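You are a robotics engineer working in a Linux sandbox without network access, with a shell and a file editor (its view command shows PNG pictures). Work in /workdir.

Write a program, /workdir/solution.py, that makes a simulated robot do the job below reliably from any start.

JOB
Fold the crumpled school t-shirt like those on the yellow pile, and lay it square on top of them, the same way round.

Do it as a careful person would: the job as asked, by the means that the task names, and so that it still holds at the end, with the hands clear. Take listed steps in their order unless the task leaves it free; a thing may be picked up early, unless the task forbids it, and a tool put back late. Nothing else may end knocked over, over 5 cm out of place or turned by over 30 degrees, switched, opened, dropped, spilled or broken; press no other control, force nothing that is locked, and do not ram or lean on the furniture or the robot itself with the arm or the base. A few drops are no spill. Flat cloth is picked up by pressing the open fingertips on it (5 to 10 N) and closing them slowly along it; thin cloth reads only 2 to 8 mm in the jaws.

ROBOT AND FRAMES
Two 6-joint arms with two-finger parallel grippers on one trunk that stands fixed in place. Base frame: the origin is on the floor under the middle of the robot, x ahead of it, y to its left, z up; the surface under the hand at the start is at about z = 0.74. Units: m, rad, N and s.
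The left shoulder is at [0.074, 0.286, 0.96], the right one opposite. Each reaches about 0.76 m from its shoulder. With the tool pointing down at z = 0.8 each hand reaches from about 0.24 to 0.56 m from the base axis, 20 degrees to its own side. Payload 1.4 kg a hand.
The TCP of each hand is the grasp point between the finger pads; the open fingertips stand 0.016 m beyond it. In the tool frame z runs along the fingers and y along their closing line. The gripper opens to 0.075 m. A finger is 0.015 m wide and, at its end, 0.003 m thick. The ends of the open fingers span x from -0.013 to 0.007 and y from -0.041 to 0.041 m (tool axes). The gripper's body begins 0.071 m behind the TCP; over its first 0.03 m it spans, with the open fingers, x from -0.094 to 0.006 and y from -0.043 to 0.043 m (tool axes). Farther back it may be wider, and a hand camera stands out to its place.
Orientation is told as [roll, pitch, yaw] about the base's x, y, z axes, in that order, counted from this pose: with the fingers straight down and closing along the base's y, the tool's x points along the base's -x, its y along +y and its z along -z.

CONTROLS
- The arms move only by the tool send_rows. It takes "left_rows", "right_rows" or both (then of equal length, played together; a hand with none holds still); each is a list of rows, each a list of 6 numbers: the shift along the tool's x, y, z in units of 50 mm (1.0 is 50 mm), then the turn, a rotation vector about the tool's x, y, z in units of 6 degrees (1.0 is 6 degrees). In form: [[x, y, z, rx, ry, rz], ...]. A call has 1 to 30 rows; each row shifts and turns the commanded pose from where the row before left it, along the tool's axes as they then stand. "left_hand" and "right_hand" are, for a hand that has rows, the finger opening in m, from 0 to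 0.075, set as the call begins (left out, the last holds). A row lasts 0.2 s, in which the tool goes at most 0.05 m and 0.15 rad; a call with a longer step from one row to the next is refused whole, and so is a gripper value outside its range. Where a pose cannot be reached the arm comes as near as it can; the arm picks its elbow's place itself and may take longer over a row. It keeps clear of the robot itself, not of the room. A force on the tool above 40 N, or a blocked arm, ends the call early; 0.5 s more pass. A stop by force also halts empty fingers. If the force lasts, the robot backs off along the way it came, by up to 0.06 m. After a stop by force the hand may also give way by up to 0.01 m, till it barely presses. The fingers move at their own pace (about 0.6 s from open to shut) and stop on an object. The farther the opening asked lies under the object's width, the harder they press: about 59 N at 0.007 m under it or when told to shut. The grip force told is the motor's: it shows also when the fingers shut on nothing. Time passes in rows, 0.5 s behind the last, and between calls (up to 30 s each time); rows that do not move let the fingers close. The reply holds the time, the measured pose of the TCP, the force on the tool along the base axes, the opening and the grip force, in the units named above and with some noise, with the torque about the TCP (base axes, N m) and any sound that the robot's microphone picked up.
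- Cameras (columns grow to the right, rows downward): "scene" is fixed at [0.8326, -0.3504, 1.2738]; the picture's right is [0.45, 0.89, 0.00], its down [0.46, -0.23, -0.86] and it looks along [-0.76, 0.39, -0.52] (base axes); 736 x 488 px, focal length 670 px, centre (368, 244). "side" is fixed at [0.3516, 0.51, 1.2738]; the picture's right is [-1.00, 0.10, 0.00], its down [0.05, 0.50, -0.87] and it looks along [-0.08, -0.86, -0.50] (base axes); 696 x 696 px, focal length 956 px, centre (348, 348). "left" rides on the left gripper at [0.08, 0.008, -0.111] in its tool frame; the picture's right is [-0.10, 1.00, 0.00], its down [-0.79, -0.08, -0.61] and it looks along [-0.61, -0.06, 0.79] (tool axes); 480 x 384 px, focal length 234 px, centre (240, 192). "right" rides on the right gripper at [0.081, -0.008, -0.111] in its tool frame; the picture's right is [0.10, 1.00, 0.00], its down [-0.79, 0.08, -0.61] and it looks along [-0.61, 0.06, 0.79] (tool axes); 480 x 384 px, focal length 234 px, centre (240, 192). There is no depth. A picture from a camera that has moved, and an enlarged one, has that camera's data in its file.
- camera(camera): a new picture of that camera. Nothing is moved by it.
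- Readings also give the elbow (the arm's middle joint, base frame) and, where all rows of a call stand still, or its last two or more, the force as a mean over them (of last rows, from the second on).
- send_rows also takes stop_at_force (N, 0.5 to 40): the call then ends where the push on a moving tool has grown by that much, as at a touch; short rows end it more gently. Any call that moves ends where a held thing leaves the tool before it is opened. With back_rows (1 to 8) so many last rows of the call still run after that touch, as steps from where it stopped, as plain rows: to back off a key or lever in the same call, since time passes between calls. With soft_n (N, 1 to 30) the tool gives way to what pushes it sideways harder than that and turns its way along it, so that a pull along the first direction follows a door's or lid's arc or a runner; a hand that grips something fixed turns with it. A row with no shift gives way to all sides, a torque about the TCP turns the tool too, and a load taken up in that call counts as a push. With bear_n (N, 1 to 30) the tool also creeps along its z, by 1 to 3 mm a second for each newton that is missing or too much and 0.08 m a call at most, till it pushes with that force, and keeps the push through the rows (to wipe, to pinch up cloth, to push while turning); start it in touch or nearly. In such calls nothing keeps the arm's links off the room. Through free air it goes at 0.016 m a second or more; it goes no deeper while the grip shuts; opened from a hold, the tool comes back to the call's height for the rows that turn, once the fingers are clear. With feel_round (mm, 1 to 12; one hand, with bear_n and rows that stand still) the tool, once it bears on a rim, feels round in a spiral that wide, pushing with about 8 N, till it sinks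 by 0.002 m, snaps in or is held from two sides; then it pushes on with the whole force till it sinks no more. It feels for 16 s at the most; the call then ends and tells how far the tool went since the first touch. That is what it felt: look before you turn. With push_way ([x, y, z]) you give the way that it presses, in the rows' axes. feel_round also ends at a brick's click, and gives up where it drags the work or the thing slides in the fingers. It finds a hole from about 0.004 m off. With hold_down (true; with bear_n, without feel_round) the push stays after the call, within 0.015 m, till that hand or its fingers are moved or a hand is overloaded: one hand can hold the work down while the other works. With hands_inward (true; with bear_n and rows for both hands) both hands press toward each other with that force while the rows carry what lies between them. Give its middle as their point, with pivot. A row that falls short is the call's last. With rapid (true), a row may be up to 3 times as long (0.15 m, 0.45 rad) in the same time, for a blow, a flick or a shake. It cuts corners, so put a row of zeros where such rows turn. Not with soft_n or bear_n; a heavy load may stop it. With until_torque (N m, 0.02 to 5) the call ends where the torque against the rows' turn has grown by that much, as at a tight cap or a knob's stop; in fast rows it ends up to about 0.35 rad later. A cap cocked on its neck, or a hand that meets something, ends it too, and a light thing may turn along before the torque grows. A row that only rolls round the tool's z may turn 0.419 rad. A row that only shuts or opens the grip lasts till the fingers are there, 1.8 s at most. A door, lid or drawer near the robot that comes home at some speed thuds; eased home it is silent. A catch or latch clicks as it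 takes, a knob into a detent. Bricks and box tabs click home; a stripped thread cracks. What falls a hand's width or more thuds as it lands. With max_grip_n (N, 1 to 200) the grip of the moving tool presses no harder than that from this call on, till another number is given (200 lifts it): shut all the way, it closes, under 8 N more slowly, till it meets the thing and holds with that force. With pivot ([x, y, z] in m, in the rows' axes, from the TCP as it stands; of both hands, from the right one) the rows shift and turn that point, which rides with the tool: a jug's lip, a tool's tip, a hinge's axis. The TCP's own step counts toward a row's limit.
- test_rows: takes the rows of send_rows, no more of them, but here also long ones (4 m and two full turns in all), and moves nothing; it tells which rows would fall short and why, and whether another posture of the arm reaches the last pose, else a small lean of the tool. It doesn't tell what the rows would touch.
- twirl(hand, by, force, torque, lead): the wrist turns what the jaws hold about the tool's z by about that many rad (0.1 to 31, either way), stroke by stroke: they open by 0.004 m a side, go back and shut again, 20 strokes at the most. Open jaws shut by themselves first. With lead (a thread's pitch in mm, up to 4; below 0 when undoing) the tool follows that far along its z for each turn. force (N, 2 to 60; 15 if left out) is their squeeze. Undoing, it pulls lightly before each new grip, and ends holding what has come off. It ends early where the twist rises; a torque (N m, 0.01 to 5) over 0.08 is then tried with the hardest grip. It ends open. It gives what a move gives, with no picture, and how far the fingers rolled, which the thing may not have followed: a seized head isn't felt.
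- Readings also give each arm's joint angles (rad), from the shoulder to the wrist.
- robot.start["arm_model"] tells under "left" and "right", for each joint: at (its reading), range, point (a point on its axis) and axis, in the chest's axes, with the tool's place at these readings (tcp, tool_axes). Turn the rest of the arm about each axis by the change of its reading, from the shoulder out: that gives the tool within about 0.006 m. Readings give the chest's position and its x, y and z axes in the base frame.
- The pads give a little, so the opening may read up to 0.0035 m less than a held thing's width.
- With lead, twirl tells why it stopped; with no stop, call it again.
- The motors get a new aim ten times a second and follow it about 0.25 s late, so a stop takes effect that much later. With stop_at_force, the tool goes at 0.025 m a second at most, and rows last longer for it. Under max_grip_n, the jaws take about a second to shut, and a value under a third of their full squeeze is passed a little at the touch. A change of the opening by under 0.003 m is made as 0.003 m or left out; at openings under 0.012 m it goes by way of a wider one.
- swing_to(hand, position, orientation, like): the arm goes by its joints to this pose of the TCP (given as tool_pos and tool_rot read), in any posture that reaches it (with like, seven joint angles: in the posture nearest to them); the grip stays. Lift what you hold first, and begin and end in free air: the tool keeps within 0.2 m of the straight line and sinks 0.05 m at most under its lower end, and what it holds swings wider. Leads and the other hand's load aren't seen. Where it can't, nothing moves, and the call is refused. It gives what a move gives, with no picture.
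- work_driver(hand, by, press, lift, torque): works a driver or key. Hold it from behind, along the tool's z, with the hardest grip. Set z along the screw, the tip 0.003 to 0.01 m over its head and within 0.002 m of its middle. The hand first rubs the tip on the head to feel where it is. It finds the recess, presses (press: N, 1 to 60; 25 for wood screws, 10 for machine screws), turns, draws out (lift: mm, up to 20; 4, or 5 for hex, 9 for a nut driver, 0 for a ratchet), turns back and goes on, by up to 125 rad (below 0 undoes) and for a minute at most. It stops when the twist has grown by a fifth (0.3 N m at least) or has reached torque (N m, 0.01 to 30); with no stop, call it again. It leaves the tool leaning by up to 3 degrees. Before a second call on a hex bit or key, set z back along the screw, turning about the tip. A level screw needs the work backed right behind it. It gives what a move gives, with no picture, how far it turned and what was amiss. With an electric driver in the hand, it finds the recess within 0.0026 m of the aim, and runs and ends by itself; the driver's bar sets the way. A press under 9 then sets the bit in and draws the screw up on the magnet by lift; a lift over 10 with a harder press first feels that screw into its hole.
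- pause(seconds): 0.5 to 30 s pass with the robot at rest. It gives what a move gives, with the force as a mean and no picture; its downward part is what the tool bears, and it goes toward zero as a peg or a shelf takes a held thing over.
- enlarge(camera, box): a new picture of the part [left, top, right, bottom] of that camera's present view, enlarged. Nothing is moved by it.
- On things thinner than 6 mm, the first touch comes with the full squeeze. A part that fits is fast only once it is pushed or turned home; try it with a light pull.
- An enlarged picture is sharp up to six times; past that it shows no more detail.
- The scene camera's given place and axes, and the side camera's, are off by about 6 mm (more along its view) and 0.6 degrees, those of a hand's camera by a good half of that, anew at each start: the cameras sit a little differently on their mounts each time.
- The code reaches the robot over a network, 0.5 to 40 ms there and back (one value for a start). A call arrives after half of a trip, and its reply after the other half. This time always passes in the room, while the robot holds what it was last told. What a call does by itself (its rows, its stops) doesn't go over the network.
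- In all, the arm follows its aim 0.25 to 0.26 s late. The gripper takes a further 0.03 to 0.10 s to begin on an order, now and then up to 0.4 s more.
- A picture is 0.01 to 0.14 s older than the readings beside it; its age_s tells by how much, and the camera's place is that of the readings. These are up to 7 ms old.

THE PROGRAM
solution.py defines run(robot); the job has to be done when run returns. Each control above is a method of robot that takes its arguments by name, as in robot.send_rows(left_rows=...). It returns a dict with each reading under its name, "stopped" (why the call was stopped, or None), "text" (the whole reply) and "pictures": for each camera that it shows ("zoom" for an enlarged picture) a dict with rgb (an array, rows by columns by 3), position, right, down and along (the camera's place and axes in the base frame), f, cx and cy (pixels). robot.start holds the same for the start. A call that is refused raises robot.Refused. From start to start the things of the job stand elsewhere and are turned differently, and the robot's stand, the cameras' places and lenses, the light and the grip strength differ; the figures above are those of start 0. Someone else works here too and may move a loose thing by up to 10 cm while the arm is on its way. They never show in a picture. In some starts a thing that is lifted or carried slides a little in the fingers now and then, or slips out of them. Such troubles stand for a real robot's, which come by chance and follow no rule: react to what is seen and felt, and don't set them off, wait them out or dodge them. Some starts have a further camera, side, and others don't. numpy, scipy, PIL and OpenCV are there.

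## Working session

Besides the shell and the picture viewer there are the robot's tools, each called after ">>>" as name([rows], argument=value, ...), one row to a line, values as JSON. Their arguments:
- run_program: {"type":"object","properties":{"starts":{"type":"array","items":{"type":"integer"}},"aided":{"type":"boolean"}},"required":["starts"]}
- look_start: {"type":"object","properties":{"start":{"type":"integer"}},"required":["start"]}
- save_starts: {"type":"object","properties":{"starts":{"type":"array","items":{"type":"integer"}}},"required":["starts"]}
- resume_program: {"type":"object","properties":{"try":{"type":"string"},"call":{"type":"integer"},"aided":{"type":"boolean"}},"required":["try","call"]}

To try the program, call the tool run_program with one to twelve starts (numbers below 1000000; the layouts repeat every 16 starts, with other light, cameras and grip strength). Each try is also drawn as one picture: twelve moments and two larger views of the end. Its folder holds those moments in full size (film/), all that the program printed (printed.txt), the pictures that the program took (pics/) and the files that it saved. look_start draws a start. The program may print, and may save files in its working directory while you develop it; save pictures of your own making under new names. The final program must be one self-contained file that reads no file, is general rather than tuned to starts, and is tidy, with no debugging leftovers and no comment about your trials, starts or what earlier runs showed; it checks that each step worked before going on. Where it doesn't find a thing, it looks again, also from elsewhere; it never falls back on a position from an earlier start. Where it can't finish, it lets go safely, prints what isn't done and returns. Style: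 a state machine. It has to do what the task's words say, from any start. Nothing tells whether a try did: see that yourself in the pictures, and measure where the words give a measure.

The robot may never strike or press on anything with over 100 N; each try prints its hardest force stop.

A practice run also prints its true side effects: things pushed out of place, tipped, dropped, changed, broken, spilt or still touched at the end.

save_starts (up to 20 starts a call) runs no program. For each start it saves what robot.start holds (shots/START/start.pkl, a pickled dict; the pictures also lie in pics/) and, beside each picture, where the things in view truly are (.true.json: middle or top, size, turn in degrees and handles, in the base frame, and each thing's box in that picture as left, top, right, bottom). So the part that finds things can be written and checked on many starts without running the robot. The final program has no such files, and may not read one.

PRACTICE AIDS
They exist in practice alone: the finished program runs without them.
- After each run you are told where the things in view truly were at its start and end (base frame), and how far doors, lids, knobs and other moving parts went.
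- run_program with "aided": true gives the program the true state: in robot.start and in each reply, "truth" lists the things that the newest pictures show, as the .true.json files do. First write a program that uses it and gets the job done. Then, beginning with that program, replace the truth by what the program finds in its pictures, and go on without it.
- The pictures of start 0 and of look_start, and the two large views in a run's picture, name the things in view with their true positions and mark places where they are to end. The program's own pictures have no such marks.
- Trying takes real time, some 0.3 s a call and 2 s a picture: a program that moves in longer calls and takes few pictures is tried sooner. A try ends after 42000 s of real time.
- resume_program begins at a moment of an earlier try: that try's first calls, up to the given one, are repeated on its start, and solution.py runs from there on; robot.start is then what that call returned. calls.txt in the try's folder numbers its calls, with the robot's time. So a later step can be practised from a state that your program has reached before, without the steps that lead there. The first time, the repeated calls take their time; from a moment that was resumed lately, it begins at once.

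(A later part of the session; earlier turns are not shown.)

```bash
cd /workdir; ls; wc -l dev/src/*
```

```text
dev
pics
runs
shots
solution.py
start0
    7 dev/src/00_head.py
  292 dev/src/10_arm.py
  253 dev/src/20_sight.py
  217 dev/src/25_scene.py
  386 dev/src/30_move.py
   79 dev/src/40_shirt.py
  521 dev/src/50_job.py
 1755 total
```

```bash
cd /workdir; cat dev/src/50_job*
```

```text
# ---------------------------------------------------------------- the job

# Postures for the first look round: radius, outward swing, height, lean and spin of the tool.
SURVEY = [(0.20, -35, 1.02, 0, 0), (0.30, -35, 0.98, 0, 60), (0.25, -25, 1.08, 20, 0), (0.42, -10, 0.95, 0, -80),
          (0.42, 20, 0.90, 25, 0), (0.33, 40, 0.98, 0, 0), (0.22, 35, 1.02, 0, 0)]
# How far from the hem the hands hold the crease of a side.
CREASE = np.array([0.025, 0.375])
# Ways of the fingertips as (distance, height). The hem: towards the collar, from where the hem is to lie.
HEM_LAY = np.array([(0.41, 0.49), (0.40, 0.42), (0.37, 0.36), (0.07, 0.08), (0.01, 0.04)])
# The creases of the sides: outwards, from where the first is to lie and from where the second is pinched.
FIRST_TUCK = np.array([(-0.37, 0.38), (-0.345, 0.32), (-0.14, 0.13), (-0.075, 0.05), (-0.035, 0.027), (0.0, 0.018)])
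SECOND_TUCK = np.array([(-0.02, 0.03), (-0.075, 0.11), (-0.15, 0.168), (-0.118, 0.155), (-0.09, 0.095), (-0.075, 0.045),
                        (-0.045, 0.026), (-0.015, 0.018)])
# The middle crease: towards the collar, from where it is pinched.
ROLL = np.array([(0.015, 0.035), (0.07, 0.1), (0.13, 0.124), (0.05, 0.124), (-0.05, 0.115), (-0.125, 0.09), (-0.165, 0.05),
                 (-0.19, 0.022)])
ROLL_TILT, DRAG_HEIGHT = 0.4, 0.065
TIME_LIMIT, STEP_LIMIT = 1100, 90


def crease_routes(profile, side, offset, upper):
    """Routes for both ends of a side's crease in the shirt's frame, with the upper hand at the shoulder."""
    profile = (np.array(profile, float) + (offset, 0)) * (side, 1)
    return {hand: np.insert(profile, 0, along, 1) for hand, along in zip((OTHER[upper], upper), CREASE)}


def part(routes, first, last=None):
    return {hand: route[first:last] for hand, route in routes.items()}


def nearer_hand(xy):
    return min(SIDE, key=lambda hand: np.linalg.norm(xy[:2] - shoulder_axis(hand)[:2]))


class Job:
    """The state machine: each state is a method that returns the next one, or None at the end."""

    def __init__(self, robot):
        self.hands = Hands(robot)
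        self.table = self.free = self.things = self.room = self.pile = None
        self.views = self.cloth = self.frame = self.packet = self.site = self.ends = None
        self.lead, self.side, self.lay_sign, self.span = 'left', 1, 1, 0.0
        self.folds, self.tries, self.stacking = 0, collections.Counter(), False
        self.undone = 'the shirt is not folded'

    def attempt(self, name, most):
        """Count a try of a step; whether it may still be made before the shirt is shaken out anew."""
        self.tries[name] += 1
        return self.tries[name] <= most

    # ---- looking

    def survey(self):
        """Look all round, fit the arms' errors, and find the table, the pile and the shirt."""
        hands, views = self.hands, []
        for radius, swing, height, lean, spin in SURVEY:
            goals = {}
            for hand, side in SIDE.items():
                out = heading(np.radians(swing * side))
                R = posed(np.radians((swing + spin) * side), out * np.radians(lean))
                goals[hand] = inverse(hand, at(shoulder_axis(hand)[:2] + radius * out, height), R)[0]
            hands.travel(goals, hold=2)
            views += map(hands.view, SIDE)
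        for hand, arm in hands.arms.items():
            own = [view for view in views if view.lens.hand == hand]
            arm.white = table_white(own)
            for view in own:
                view.classify(arm.white)
        hands.bundle = Bundle(hands.arms, views)
        self.table, bare = find_table(views, hands.bundle.agreed)
        self.free, self.things = find_room(self.table, bare, Map(views, ROOM).cloth)
        self.pile = find_pile(views, self.table)
        if self.pile is None:
            self.pile = find_pile(views + hands.look(spread_over(ROOM, self.table), least=6), self.table)
        if self.pile is None:
            raise Setback('no pile is in sight')
        self.see_pile()
        self.cloth = self.shirt_in(views, ROOM)
        self.keep('survey', self.cloth.chart, lines=[(self.pile.corners(), (255, 0, 0)), (ROOM.outline(self.room > 0), (0, 0, 255))])  # DEV
        self.see_shirt(points_in(self.cloth.outline))
        return self.take_stock

    def view_pile(self):
        points = at(points_in(self.pile.corners(), 0.06), self.pile.top)
        return self.hands.look(points, [nearer_hand(self.pile.origin)], least=3)

    def note_pile(self, views):
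        """Take over the pile's place from these views; whether they show it well, and about where it was."""
        old = self.pile
        new = find_stack(views, at(old.place(old.badge), old.top))
        self.trace('pile', *((new.origin, new.way, new.top, new.length, new.width, new.badge, new.fullness) if new else ()))  # DEV
        whole = new is not None and new.fullness > 0.93 and max(abs(new.length - old.length), abs(new.width - old.width)) < 0.03
        if whole:
            self.pile = new
        self.room = depth_in(self.free & ~ROOM.fill(self.pile.corners(0.035)), ROOM)
        relief = np.where(ROOM.fill(self.pile.corners(0.02)), self.pile.top, TABLE)
        relief[grown(self.things, 10) & ~ROOM.fill(self.pile.corners(0.2))] = TABLE + 0.11
        for arm in self.hands.arms.values():
            arm.relief = relief
        return whole and np.linalg.norm(new.origin - old.origin) < 0.04

    def see_pile(self):
        """Measure the pile from near by, and once more if it is not where it was."""
        if not self.note_pile(self.view_pile()):
            self.note_pile(self.view_pile())

    def shirt_in(self, views, grid):
        """The largest patch of cloth on the table beside the pile."""
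        self.views, views = views, list(map(copy.copy, views))
        for view in views:
            view.clear = view.clear & ~view.cover([self.pile.block(TABLE, 0.008)])
        chart = Map(views, grid)
        chart.cloth &= ROOM.sample(self.table, grid.xy) > 0.5
        blobs = chart.blobs()
        if not blobs:
            raise Setback('the shirt is not where it was')
        return Cloth(chart, blobs[0])

    def see_shirt(self, expected, hands=tuple(SIDE), least=1):
        """Look at the points where the shirt should be, and then at whatever of its outline is still unseen."""
        grid = around(expected.mean(0), max(0.42, np.ptp(expected, axis=0).max() / 2 + 0.1))
        views = self.hands.look(expected, hands, least=least)
        self.cloth = self.shirt_in(views, grid)
        for _ in range(2):
            unseen = grown(self.cloth.mask, 4) & ~self.cloth.chart.seen & ~grid.fill(self.pile.corners(0.04))
            if unseen.sum() < 30 or any(arm.holding for arm in self.hands.arms.values()):
                break
            views += self.hands.look(spread_over(grid, grown(unseen, 12), 40), hands, rounds=1)
            self.cloth = self.shirt_in(views, grid)

    def see_packet(self, frame):
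        """Look at the packet from at least two sides, with the hands that are near it."""
        hands = [hand for hand in SIDE if np.linalg.norm(frame.origin - shoulder_axis(hand)[:2]) < 0.75] or list(SIDE)
        self.see_shirt(points_in(frame.place(box((-0.12, 0.12), (-0.1, 0.1)))), hands, 2)

    def take_stock(self):
        """Tell from the shirt's shape how far the work has got, and choose the next step."""
        cloth, pile = self.cloth, self.pile
        badge = cloth.badge(0.012 if self.folds > 1 else 0.004)
        if self.folds > 1 and badge is not None:
            self.packet = packet = Packet(cloth.grid, cloth.mask, badge, TABLE + 0.02)
            self.trace('packet', packet.origin, packet.way, np.array([packet.length, packet.width, packet.fullness, packet.overhang]), packet.badge, badge[2])  # DEV
            self.keep('packet', cloth.chart, [badge], cloth.mask, [(packet.corners(), (255, 0, 0))])  # DEV
            neat = packet.fullness > 0.88 and packet.overhang < 0.022 and abs(packet.badge[1]) < 0.022
            if neat and abs(packet.width - pile.width - 0.005) < 0.027:
                if self.folds > 2 and abs(packet.length - pile.length - 0.008) < 0.027:
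                    return self.stage
                if abs(packet.length - COLLAR[0]) < 0.035 and self.attempt('roll', 3):
                    return self.roll
        if self.folds and badge is not None:
            fit, self.frame, self.side = max((match(cloth, HALF_FOLDED * (1, side)) + (side,) for side in (1, -1)), key=cheapest)
            self.trace('half', round(fit, 3), self.side, self.frame.origin, self.frame.way, self.frame.local(badge))  # DEV
            if fit > 0.89 and self.attempt('second side', 3):
                return self.second_side
        fit, self.frame = match(cloth, FLAT)
        body_fit, body = match(cloth, BODY)
        self.trace('stock', round(fit, 3), round(body_fit, 3), self.frame.origin, self.frame.way, badge is not None and self.frame.local(badge))  # DEV
        self.keep('stock', cloth.chart, [], cloth.mask, [(self.frame.place(FLAT), (0, 255, 0)), (body.place(BODY), (255, 0, 0))])  # DEV
        if fit > max(body_fit, 0.8):
            return self.judge_lay(fit, badge is not None)
        self.frame, misses = settle(body, cloth, RIM[LOWER])
        if body_fit > 0.7 and np.percentile(np.abs(misses), 80) < 0.011 and self.attempt('hem', 5):
            return self.take_hem
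        return self.take_corners if self.ends and body_fit > 0.5 and self.attempt('corners', 3) else self.take_tip

    def judge_lay(self, fit, face_up):
        """The next step for a shirt that lies about flat: to fold it, to turn it over, or to lay one of its ends anew."""
        self.frame, misses = settle(self.frame, self.cloth, RIM)
        top, hem = (np.percentile(np.abs(misses[end]), 80) for end in (~LOWER, LOWER))
        self.trace('lay', self.frame.origin, self.frame.way, np.array([top, hem]), (misses[::3] * 1000).round())  # DEV
        allowed = 0.014 + 0.003 * self.tries['hem']
        if face_up and max(top, hem) < allowed and fit > 0.85 and self.attempt('first side', 3):
            return self.first_side
        if not self.attempt('hem', 5):
            return self.take_tip
        if top < 0.03 and not face_up:
            return self.turn_over
        return self.take_sleeves if hem > top and not self.ends else self.take_hem

    # ---- opening the shirt out

    def trail_site(self, lead):
        """The effort, frame and route for drawing the shirt out behind one hand."""
        route, ends = [(-0.22, 0, 0.56), (-0.1, 0, 0.47), (0.27, 0, 0.2)], [(-0.2, 0, 0), (-0.05, 0, 0)]
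        plan = {lead: route + ends, OTHER[lead]: ends}
        sites = find_sites(self.room, box((-0.2, 0.3), (-0.08, 0.08)),
                           lambda place: sum(strain(*item).sum(1) for item in place(plan).items()),
                           SIDE[lead] * np.radians(np.arange(-30, 151, 15)))
        effort, site = min(((cost + 0.03 * (bearing(site.way) - SIDE[lead]) ** 2, site) for cost, site in sites), key=cheapest)
        return effort, site, site.above(route)

    def take_tip(self):
        """Pinch up the most pointed place of the outline."""
        cloth, options = self.cloth, []
        for hand in SIDE:
            effort = self.trail_site(hand)[0]
            for index in np.argsort(cloth.bluntness)[:150:6]:
                grasps, cost = self.hands.choose({hand: cloth.grip_at(index, 0.025)})
                options.append((effort + cloth.bluntness[index] + 0.05 * cost, hand, grasps))
        _, self.lead, grasps = min(options, key=cheapest)
        self.hands.pinch(grasps)
        return self.start_afresh

    def start_afresh(self):
        """Forget all progress: the shirt is in one hand, by any place."""
        self.folds, self.lay_sign, self.ends, self.stacking = 0, 1, None, False
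        self.undone = 'the shirt is not folded'
        self.tries.clear()
        return self.trail

    def trail(self):
        """Let the shirt hang from one hand and draw it out on the table, so that its lowest corner lies free."""
        hands, lead = self.hands, self.lead
        site, route = self.trail_site(lead)[1:]
        here = hands[lead].tip
        hands.carry({lead: [at(here, max(here[2], TABLE + 0.25)), at((here + route[0]) / 2, TABLE + 0.5), *route]}, firm=0)
        self.see_shirt(points_in(site.place(box((-0.24, 0.08), (-0.08, 0.08)))), [OTHER[lead]])
        corner = self.cloth.grip_at(self.cloth.tip_towards(-site.way))
        self.trace('trail', lead, site.origin, site.way, 'tip', site.local(corner[0]))  # DEV
        self.keep('trail', self.cloth.chart, [corner[0]], self.cloth.mask)  # DEV
        self.tries['trail'] += 1
        if self.tries['trail'] % 3 == 1:
            hands.let_go([lead])
            hands.pinch(hands.choose({lead: corner})[0])
            return self.trail
        hands.pinch(hands.choose({OTHER[lead]: corner})[0])
        return self.try_span

    def try_span(self):
        """Hold the shirt up taut: if the hands are not far apart they have no opposite corners, and one lets go."""
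        if self.hold_taut() > 0.41 or self.tries['trail'] > 5:
            return self.lay_down
        self.hands.let_go([OTHER[self.lead]], OPEN)
        self.hands.stand_aside([OTHER[self.lead]])
        return self.trail

    def spread_site(self, span):
        """The frame and routes for laying the shirt down from two corners so far apart."""
        depth, last = (0.35, 0.04) if span > 0.4 else (0.46, 0.16)
        profile = [(-0.2, 0.48), (-0.2, depth + 0.04), (-0.14, depth - 0.04), (0.16, last + 0.04), (0.2, last), (0.2, 0.03)]
        plan = abreast(profile, self.lay_sign * span)
        hem = abreast([(-0.14, 0)], self.lay_sign * 0.3)
        footprint = np.array([(0.21, span / 2), (0.24, 0), (0.21, -span / 2), (0, -0.19), (-0.17, -0.16), (-0.17, 0.16), (0, 0.19)])
        site = find_sites(self.room, footprint, lambda place: route_strain(place(plan)) + route_strain(place(hem)),
                          uncrossed(plan))[0][1]
        return site, site.routes(plan)

    def hold_taut(self):
        """Lift the shirt with both hands and draw them apart; returns the length of cloth between them."""
        hands = self.hands
        apart = np.clip(np.linalg.norm(hands['left'].tip - hands['right'].tip), 0.25, 0.43)
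        hands.hang({hand: route[0] for hand, route in
                    self.spread_site(0.48)[0].routes(abreast([(-0.17, 0.48)], self.lay_sign * apart)).items()})
        self.span = hands.stretch(0.52) - 0.012
        self.trace('taut', round(self.span, 3))  # DEV
        return self.span

    def spread(self):
        """Hold the shirt up taut by two corners."""
        self.hold_taut()
        return self.lay_down

    def lay_down(self):
        """Draw the shirt down on the table from both hands, with its lowest part trailing."""
        hands = self.hands
        self.site, routes = self.spread_site(self.span)
        self.trace('spread', round(self.span, 3), self.site.origin, self.site.way)  # DEV
        hands.carry(routes, firm=0.05)
        self.ends, self.lay_sign = {hand: route[-1, :2] for hand, route in routes.items()}, 1
        hands.let_go(list(SIDE))
        self.see_shirt(points_in(self.site.place(box((-0.2, 0.24), (-self.span / 2 - 0.03, self.span / 2 + 0.03)))))
        return self.take_stock

    def take_corners(self):
        """Pinch the corner that hung lowest, and of the two that were held the one that is likely its mate."""
        cloth, site, options = self.cloth, self.site, []
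        apex = cloth.grip_at(cloth.tip_towards(-site.way))
        for hand, end in self.ends.items():
            corner = cloth.grip_at(cloth.tip_towards(unit(end - self.ends[OTHER[hand]]) + 0.5 * site.way, end, 0.05))
            apart = np.linalg.norm(corner[0] - apex[0])
            grasps, cost = self.hands.choose({hand: corner, OTHER[hand]: apex})
            options.append((0.002 * cost + (-apart if self.span > 0.4 else apart), grasps))
        self.hands.pinch(min(options, key=cheapest)[1])
        return self.spread

    def take_pair(self, corner, outwards):
        """Pinch a corner of the pattern and its mirror image; returns the side of the shirt that the left hand has."""
        cloth, frame = self.cloth, self.frame
        corners = [cloth.grip_at(cloth.tip_towards(np.multiply(outwards, (1, side)) @ frame.axes, frame.place(corner * (1, side)), 0.06))
                   for side in (1, -1)]
        options = []
        for side in (1, -1):
            grasps, cost = self.hands.choose(dict(zip(SIDE, corners[::side])))
            options.append((cost - 3 * side * frame.way[0], side, grasps))
        cost, side, grasps = min(options, key=cheapest)
        self.span, self.ends, self.folds = np.linalg.norm(corners[0][0] - corners[1][0]), None, 0
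        self.trace('pair', round(cost, 2), side, 'span', self.span)  # DEV
        self.hands.pinch(grasps)
        return side

    def take_sleeves(self):
        """Pinch both sleeves, to lay the shirt down with the same face up."""
        self.lay_sign = self.take_pair(SLEEVE, (0.3, 1))
        return self.spread

    def turn_over(self):
        """Pinch both sleeves, to lay the shirt down the other way, with the other face up."""
        self.lay_sign = -self.take_pair(SLEEVE, (0.3, 1))
        return self.spread

    def take_hem(self):
        """Pinch both corners of the hem."""
        self.side = self.take_pair(HEM, (-1, 1))
        return self.lay_flat

    def lay_flat(self):
        """Hold the shirt up by its hem, and draw it down with the collar trailing, where a crease will be in reach."""
        hands, plan = self.hands, abreast(HEM_LAY, self.side * min(self.span, 0.3))
        creases = [crease_routes([(0, 0)], side, 0.09, upper) for side in (1, -1) for upper in SIDE]

        def effort(place):
            return route_strain(place(plan)) + np.min([crease_strain(place(ends)) for ends in creases], 0)

        cost, self.frame = find_sites(self.room, SHIRT, effort, uncrossed(plan))[0]
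        self.trace('lay site', self.frame.origin, self.frame.way, round(cost, 2))  # DEV
        routes = self.frame.routes(plan)
        hands.hang({hand: route[0] for hand, route in routes.items()})
        hands.carry(part(routes, 1), firm=0.5, step=0.04, tilts=np.outer([0, 0, 0.3, 0.5], self.frame.way))
        hands.let_go(list(SIDE))
        self.see_shirt(points_in(self.frame.place(SHIRT)))
        return self.take_stock

    # ---- folding

    def crease_grasps(self, frame, ends, along, **plans):
        """Grasps and their cost for both ends of a crease that runs along a way, with the fingers closing across it."""
        return self.hands.choose({hand: (frame.place(end[0, :2]), along) for hand, end in ends.items()}, 0.25, **plans)

    def middle_crease(self, frame, along, half):
        """The better grasps for rolling the crease across a strip, their cost, and the side that the left hand has."""
        onwards = [(at(ROLL[index, 0] * frame.way, ROLL[index, 1]), tilt * frame.way) for index, tilt in ((2, 0), (-1, ROLL_TILT))]
        return min((self.crease_grasps(frame, abreast([(along, 0)], 2 * half * side), across(frame.way), onwards=onwards) + (side,)
                    for side in (1, -1)), key=lambda option: option[1])

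    def strip_sites(self, side, upper):
        """Costs and frames for laying the first crease, such that the other two will be in reach."""
        half, fold = self.pile.width / 2, COLLAR[0] - self.pile.length
        plan = crease_routes(np.r_[FIRST_TUCK, [(0.04, 0.08)]], side, half, upper)

        def effort(place):
            second = [crease_strain(place(crease_routes([(0, 0)], -side, half, hand))) for hand in SIDE]
            middle = [crease_strain(place(abreast([(fold, 0)], span)), [0.05])
                      + route_strain(place(abreast([(fold + ROLL[-1, 0] - 0.025, 0.02)], span))) for span in (-0.156, 0.156)]
            return route_strain(place(plan)) + np.min(second, 0) + np.min(middle, 0)

        sites = []
        for cost, site in find_sites(self.room, HALF_FOLDED[::5] * (1, -side), effort, uncrossed(plan))[:7]:
            second = min(self.crease_grasps(site, crease_routes([(0, 0)], -side, half, hand), site.way)[1] for hand in SIDE)
            middle = self.middle_crease(site, fold, half - 0.012)[1]
            sites.append((3 * cost + min(second, 20) + min(middle, 20) + 0.3 * abs(site.angle_to(self.pile)), site))
        return sorted(sites, key=cheapest)

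    def first_side(self):
        """Hang the shirt from the crease of one side, and lay it down with that side beneath."""
        hands, frame, half, options = self.hands, self.frame, self.pile.width / 2, []
        for side, upper in itertools.product((1, -1), SIDE):
            ends = crease_routes([(-0.003, 0)], side, half, upper)
            if SIDE[upper] * frame.way[1] > -0.3 and self.crease_grasps(frame, ends, frame.way)[1] < 12:
                for effort, site in self.strip_sites(side, upper)[:2]:
                    routes = site.routes(crease_routes(FIRST_TUCK, side, half, upper))
                    grasps, cost = self.crease_grasps(frame, ends, frame.way, turning=frame.angle_to(site),
                                                      goals={hand: route[-1] for hand, route in routes.items()})
                    options.append((cost + effort, side, site, routes, grasps))
        self.trace('first', [(round(o[0], 1), o[1], o[2].origin, round(np.degrees(bearing(o[2].way)))) for o in options])  # DEV
        if not options:
            return self.take_hem
        _, side, site, routes, grasps = min(options, key=cheapest)
        self.trace('  grasps', grasps and [(h, g[0], np.r_[yaw_and_lean(g[1])]) for h, g in grasps.items()])  # DEV
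        hands.pinch(grasps)
        self.folds, self.ends = 1, None
        hands.hang({hand: route[0] for hand, route in routes.items()})
        hands.lay_crease(part(routes, 1), side * across(site.way))
        self.see_shirt(points_in(site.place(HALF_FOLDED * (1, -side))))
        return self.take_stock

    def second_side(self):
        """Pinch the other crease, lift it till its side hangs, and lay it back with that side beneath."""
        hands, side, wanted = self.hands, self.side, self.pile.width - 0.002
        frame, misses = settle(self.frame, self.cloth, (RIM * (1, side))[RIM[:, 1] > -0.06])
        edge = frame.local(self.cloth.outline) * (1, -side)
        edge = edge[(edge[:, 0] > 0.07) & (edge[:, 0] < 0.37) & (edge[:, 1] > 0)]
        first = np.polyval(np.polyfit(*edge.T, 1), CREASE)
        ends = np.c_[CREASE, side * (np.clip(2 * first[1], wanted, wanted + 0.012) - 0.008 - first)]
        self.trace('second', frame.origin, frame.way, first, ends[:, 1], np.abs(misses).max().round(3))  # DEV
        self.keep('first', self.cloth.chart, frame.place(ends), self.cloth.mask, [(frame.place(SHIRT), (0, 255, 0))])  # DEV
        grasps, cost = min((self.crease_grasps(frame, dict(zip(order, ends[:, None])), frame.way)
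                            for order in itertools.permutations(SIDE)), key=lambda option: option[1])
        self.trace('tuck', round(cost, 2), grasps and [(h, g[0], np.r_[yaw_and_lean(g[1])]) for h, g in grasps.items()])  # DEV
        hands.pinch(grasps)
        self.folds, out = 2, side * across(frame.way)
        routes = {hand: at(spot + SECOND_TUCK[:, :1] * out, TABLE + SECOND_TUCK[:, 1]) for hand, (spot, _) in grasps.items()}
        hands.carry(part(routes, 0, 3), firm=2, step=0.045)
        hands.lay_crease(part(routes, 3), out)
        self.see_shirt(points_in(frame.place(box((0, COLLAR[0]), (-0.1, 0.1)))))
        return self.take_stock

    def roll(self):
        """Pinch the middle crease, and draw it low over the hem, so that the lower half rolls beneath the upper."""
        hands, strip = self.hands, self.packet
        length, half = self.pile.length + 0.008, strip.width / 2 - 0.012 - 0.004 * (self.tries['roll'] - 1)
        crease = strip.moved((strip.length / 2 - length, 0))
        grasps, cost, side = self.middle_crease(crease, 0, half)
        self.trace('roll', round(cost, 2), grasps and [(h, g[0], np.r_[yaw_and_lean(g[1])]) for h, g in grasps.items()])  # DEV
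        hands.pinch(grasps, 0.045, top=0.04)
        self.folds, routes = 3, crease.routes(abreast(ROLL, side * (2 * half + 0.004)))
        hands.carry(part(routes, 0, 5), firm=6, step=0.045)
        hands.lay_crease(part(routes, 5), -strip.way, ROLL_TILT)
        self.see_pile()
        self.see_packet(crease.moved((ROLL[-1, 0] + length / 2, 0)))
        return self.take_stock

    # ---- stacking

    def stage(self):
        """Slide the packet round the pile until it lies in line with it, beyond its collar."""
        packet, pile = self.packet, self.pile
        self.undone = 'the folded shirt is not on the pile'
        badge = at(pile.place(pile.badge), pile.top)
        seen = find_badge(self.views, badge, 0.12)
        if seen is not None and np.linalg.norm((seen - badge)[:2]) > 0.025:
            self.see_pile()
            pile = self.pile
        distance, (along, sideways) = (pile.length + packet.length) / 2 + 0.028, pile.local(packet.origin)
        allowed = 0.012 + 0.005 * self.tries['stage']
        if abs(sideways) < allowed and abs(pile.angle_to(packet)) < 6 * allowed and -0.025 < along - distance < 0.05:
            return self.stack if self.attempt('stack', 3) else None
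        if not self.attempt('stage', 7):
            return None
        self.see_packet(self.hands.shove(way_round(pile, packet, distance), TABLE, 7))
        return self.take_stock

    def stack(self):
        """Take the packet by the middle of its fold, and draw it up onto the pile."""
        hands, packet, pile = self.hands, self.packet, self.pile
        hand, step = nearer_hand(pile.origin), pile.top - TABLE
        spot, goal = packet.place((0.004 - packet.length / 2, 0)), pile.place((0.012 - packet.length / 2, 0))
        line, far = Frame(spot, goal - spot), np.linalg.norm(goal - spot)
        route = line.above([(-0.012, 0, 0.04), (-0.008, 0, step + 0.05), (0.06, 0, step + DRAG_HEIGHT),
                            (far - 0.07, 0, step + DRAG_HEIGHT), (far - 0.03, 0, step + 0.038), (far, 0, step + 0.018)])
        grasps, cost = hands.choose({hand: (spot, across(packet.way))}, 0.5, {hand: route[-1]})
        self.trace('stack', hand, round(cost, 2), grasps and np.r_[yaw_and_lean(grasps[hand][1])], spot, goal)  # DEV
        hands.pinch(grasps, top=0.04)
        self.stacking = True
        hands.carry({hand: route[:3]}, packet.angle_to(pile), firm=4, step=0.035)
        hands.carry({hand: route[3:]}, tilts=np.outer([-0.2, -0.5, -0.6], line.way), firm=4, step=0.03)
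        hands.stay([hand], grip={hand: 0.03}, touching=True)
        hands.rise([hand], pile.top + 0.11, firm=2)
        return self.square_up

    def square_up(self):
        """See how the packet lies on the pile, and slide it square if it does not."""
        views = self.view_pile()
        badge = find_badge(views, at(self.pile.place(self.packet.badge), self.pile.top + 0.015), 0.1)
        if badge is None:
            self.stacking = False
            raise Setback('the badge does not show on the pile')
        pile, packet = locate_on_pile(views, self.pile, self.packet, badge)
        shift, askew = packet.local(pile.origin), packet.angle_to(pile)
        error = np.linalg.norm(shift) + 0.11 * abs(askew)
        self.trace('on pile', badge, 'pile', pile.origin, round(self.pile.angle_to(pile), 3), 'shift', shift, round(askew, 3), round(error, 3))  # DEV
        self.keep('stacked', Map(views, around(pile.origin, 0.24), pile.top + 0.008), lines=[(pile.corners(), (255, 0, 0)), (packet.corners(), (0, 0, 255))])  # DEV
        if error > 0.012 + 0.002 * self.tries['square'] and self.attempt('square', 4):
            shift, askew = beyond(shift, askew)
            self.hands.shove([packet.moved(share * shift, share * askew) for share in np.linspace(0, 1, 4)], pile.top + 0.006, 3.5)
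            return self.square_up
        self.undone = 'the shirt does not lie square on the pile' if error > 0.025 else None
        return None

    # ---- when something goes wrong

    def recover(self):
        """After a setback: go on with the shirt as it hangs from one hand, or let it go and look for it anew."""
        hands = self.hands
        hanging = [hand for hand, arm in hands.arms.items() if arm.holding and arm.tip[2] > TABLE + 0.22]
        if hanging:
            self.lead = hanging[0]
            hands.let_go([OTHER[self.lead]], OPEN)
            return self.start_afresh
        hands.let_go(list(SIDE), OPEN)
        if self.room is None:
            return self.survey
        if self.stacking:
            return self.square_up
        self.see_pile()
        self.see_shirt(spread_over(ROOM, self.table & (np.linalg.norm(ROOM.xy, axis=-1) < 0.85)))
        self.see_shirt(points_in(self.cloth.outline))
        return self.take_stock

    def finish(self):
        """Leave the hands open and clear of everything."""
        self.hands.let_go([hand for hand, arm in self.hands.arms.items() if arm.width < 0.02], OPEN)
        self.hands.stand_aside(list(SIDE))


def run(robot):
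    job = Job(robot)
    state = job.survey
    for _ in range(STEP_LIMIT):
        if state is None or job.hands.time > TIME_LIMIT:
            break
        try:
            state = state()
        except (Setback, ValueError, IndexError, TypeError) as setback:
            print('setback:', setback)
            state = job.recover
    try:
        job.finish()
    except Setback as setback:
        print('the hands are not parked:', setback)
    print('not done: ' + job.undone if job.undone else 'the shirt lies folded on the pile')
```

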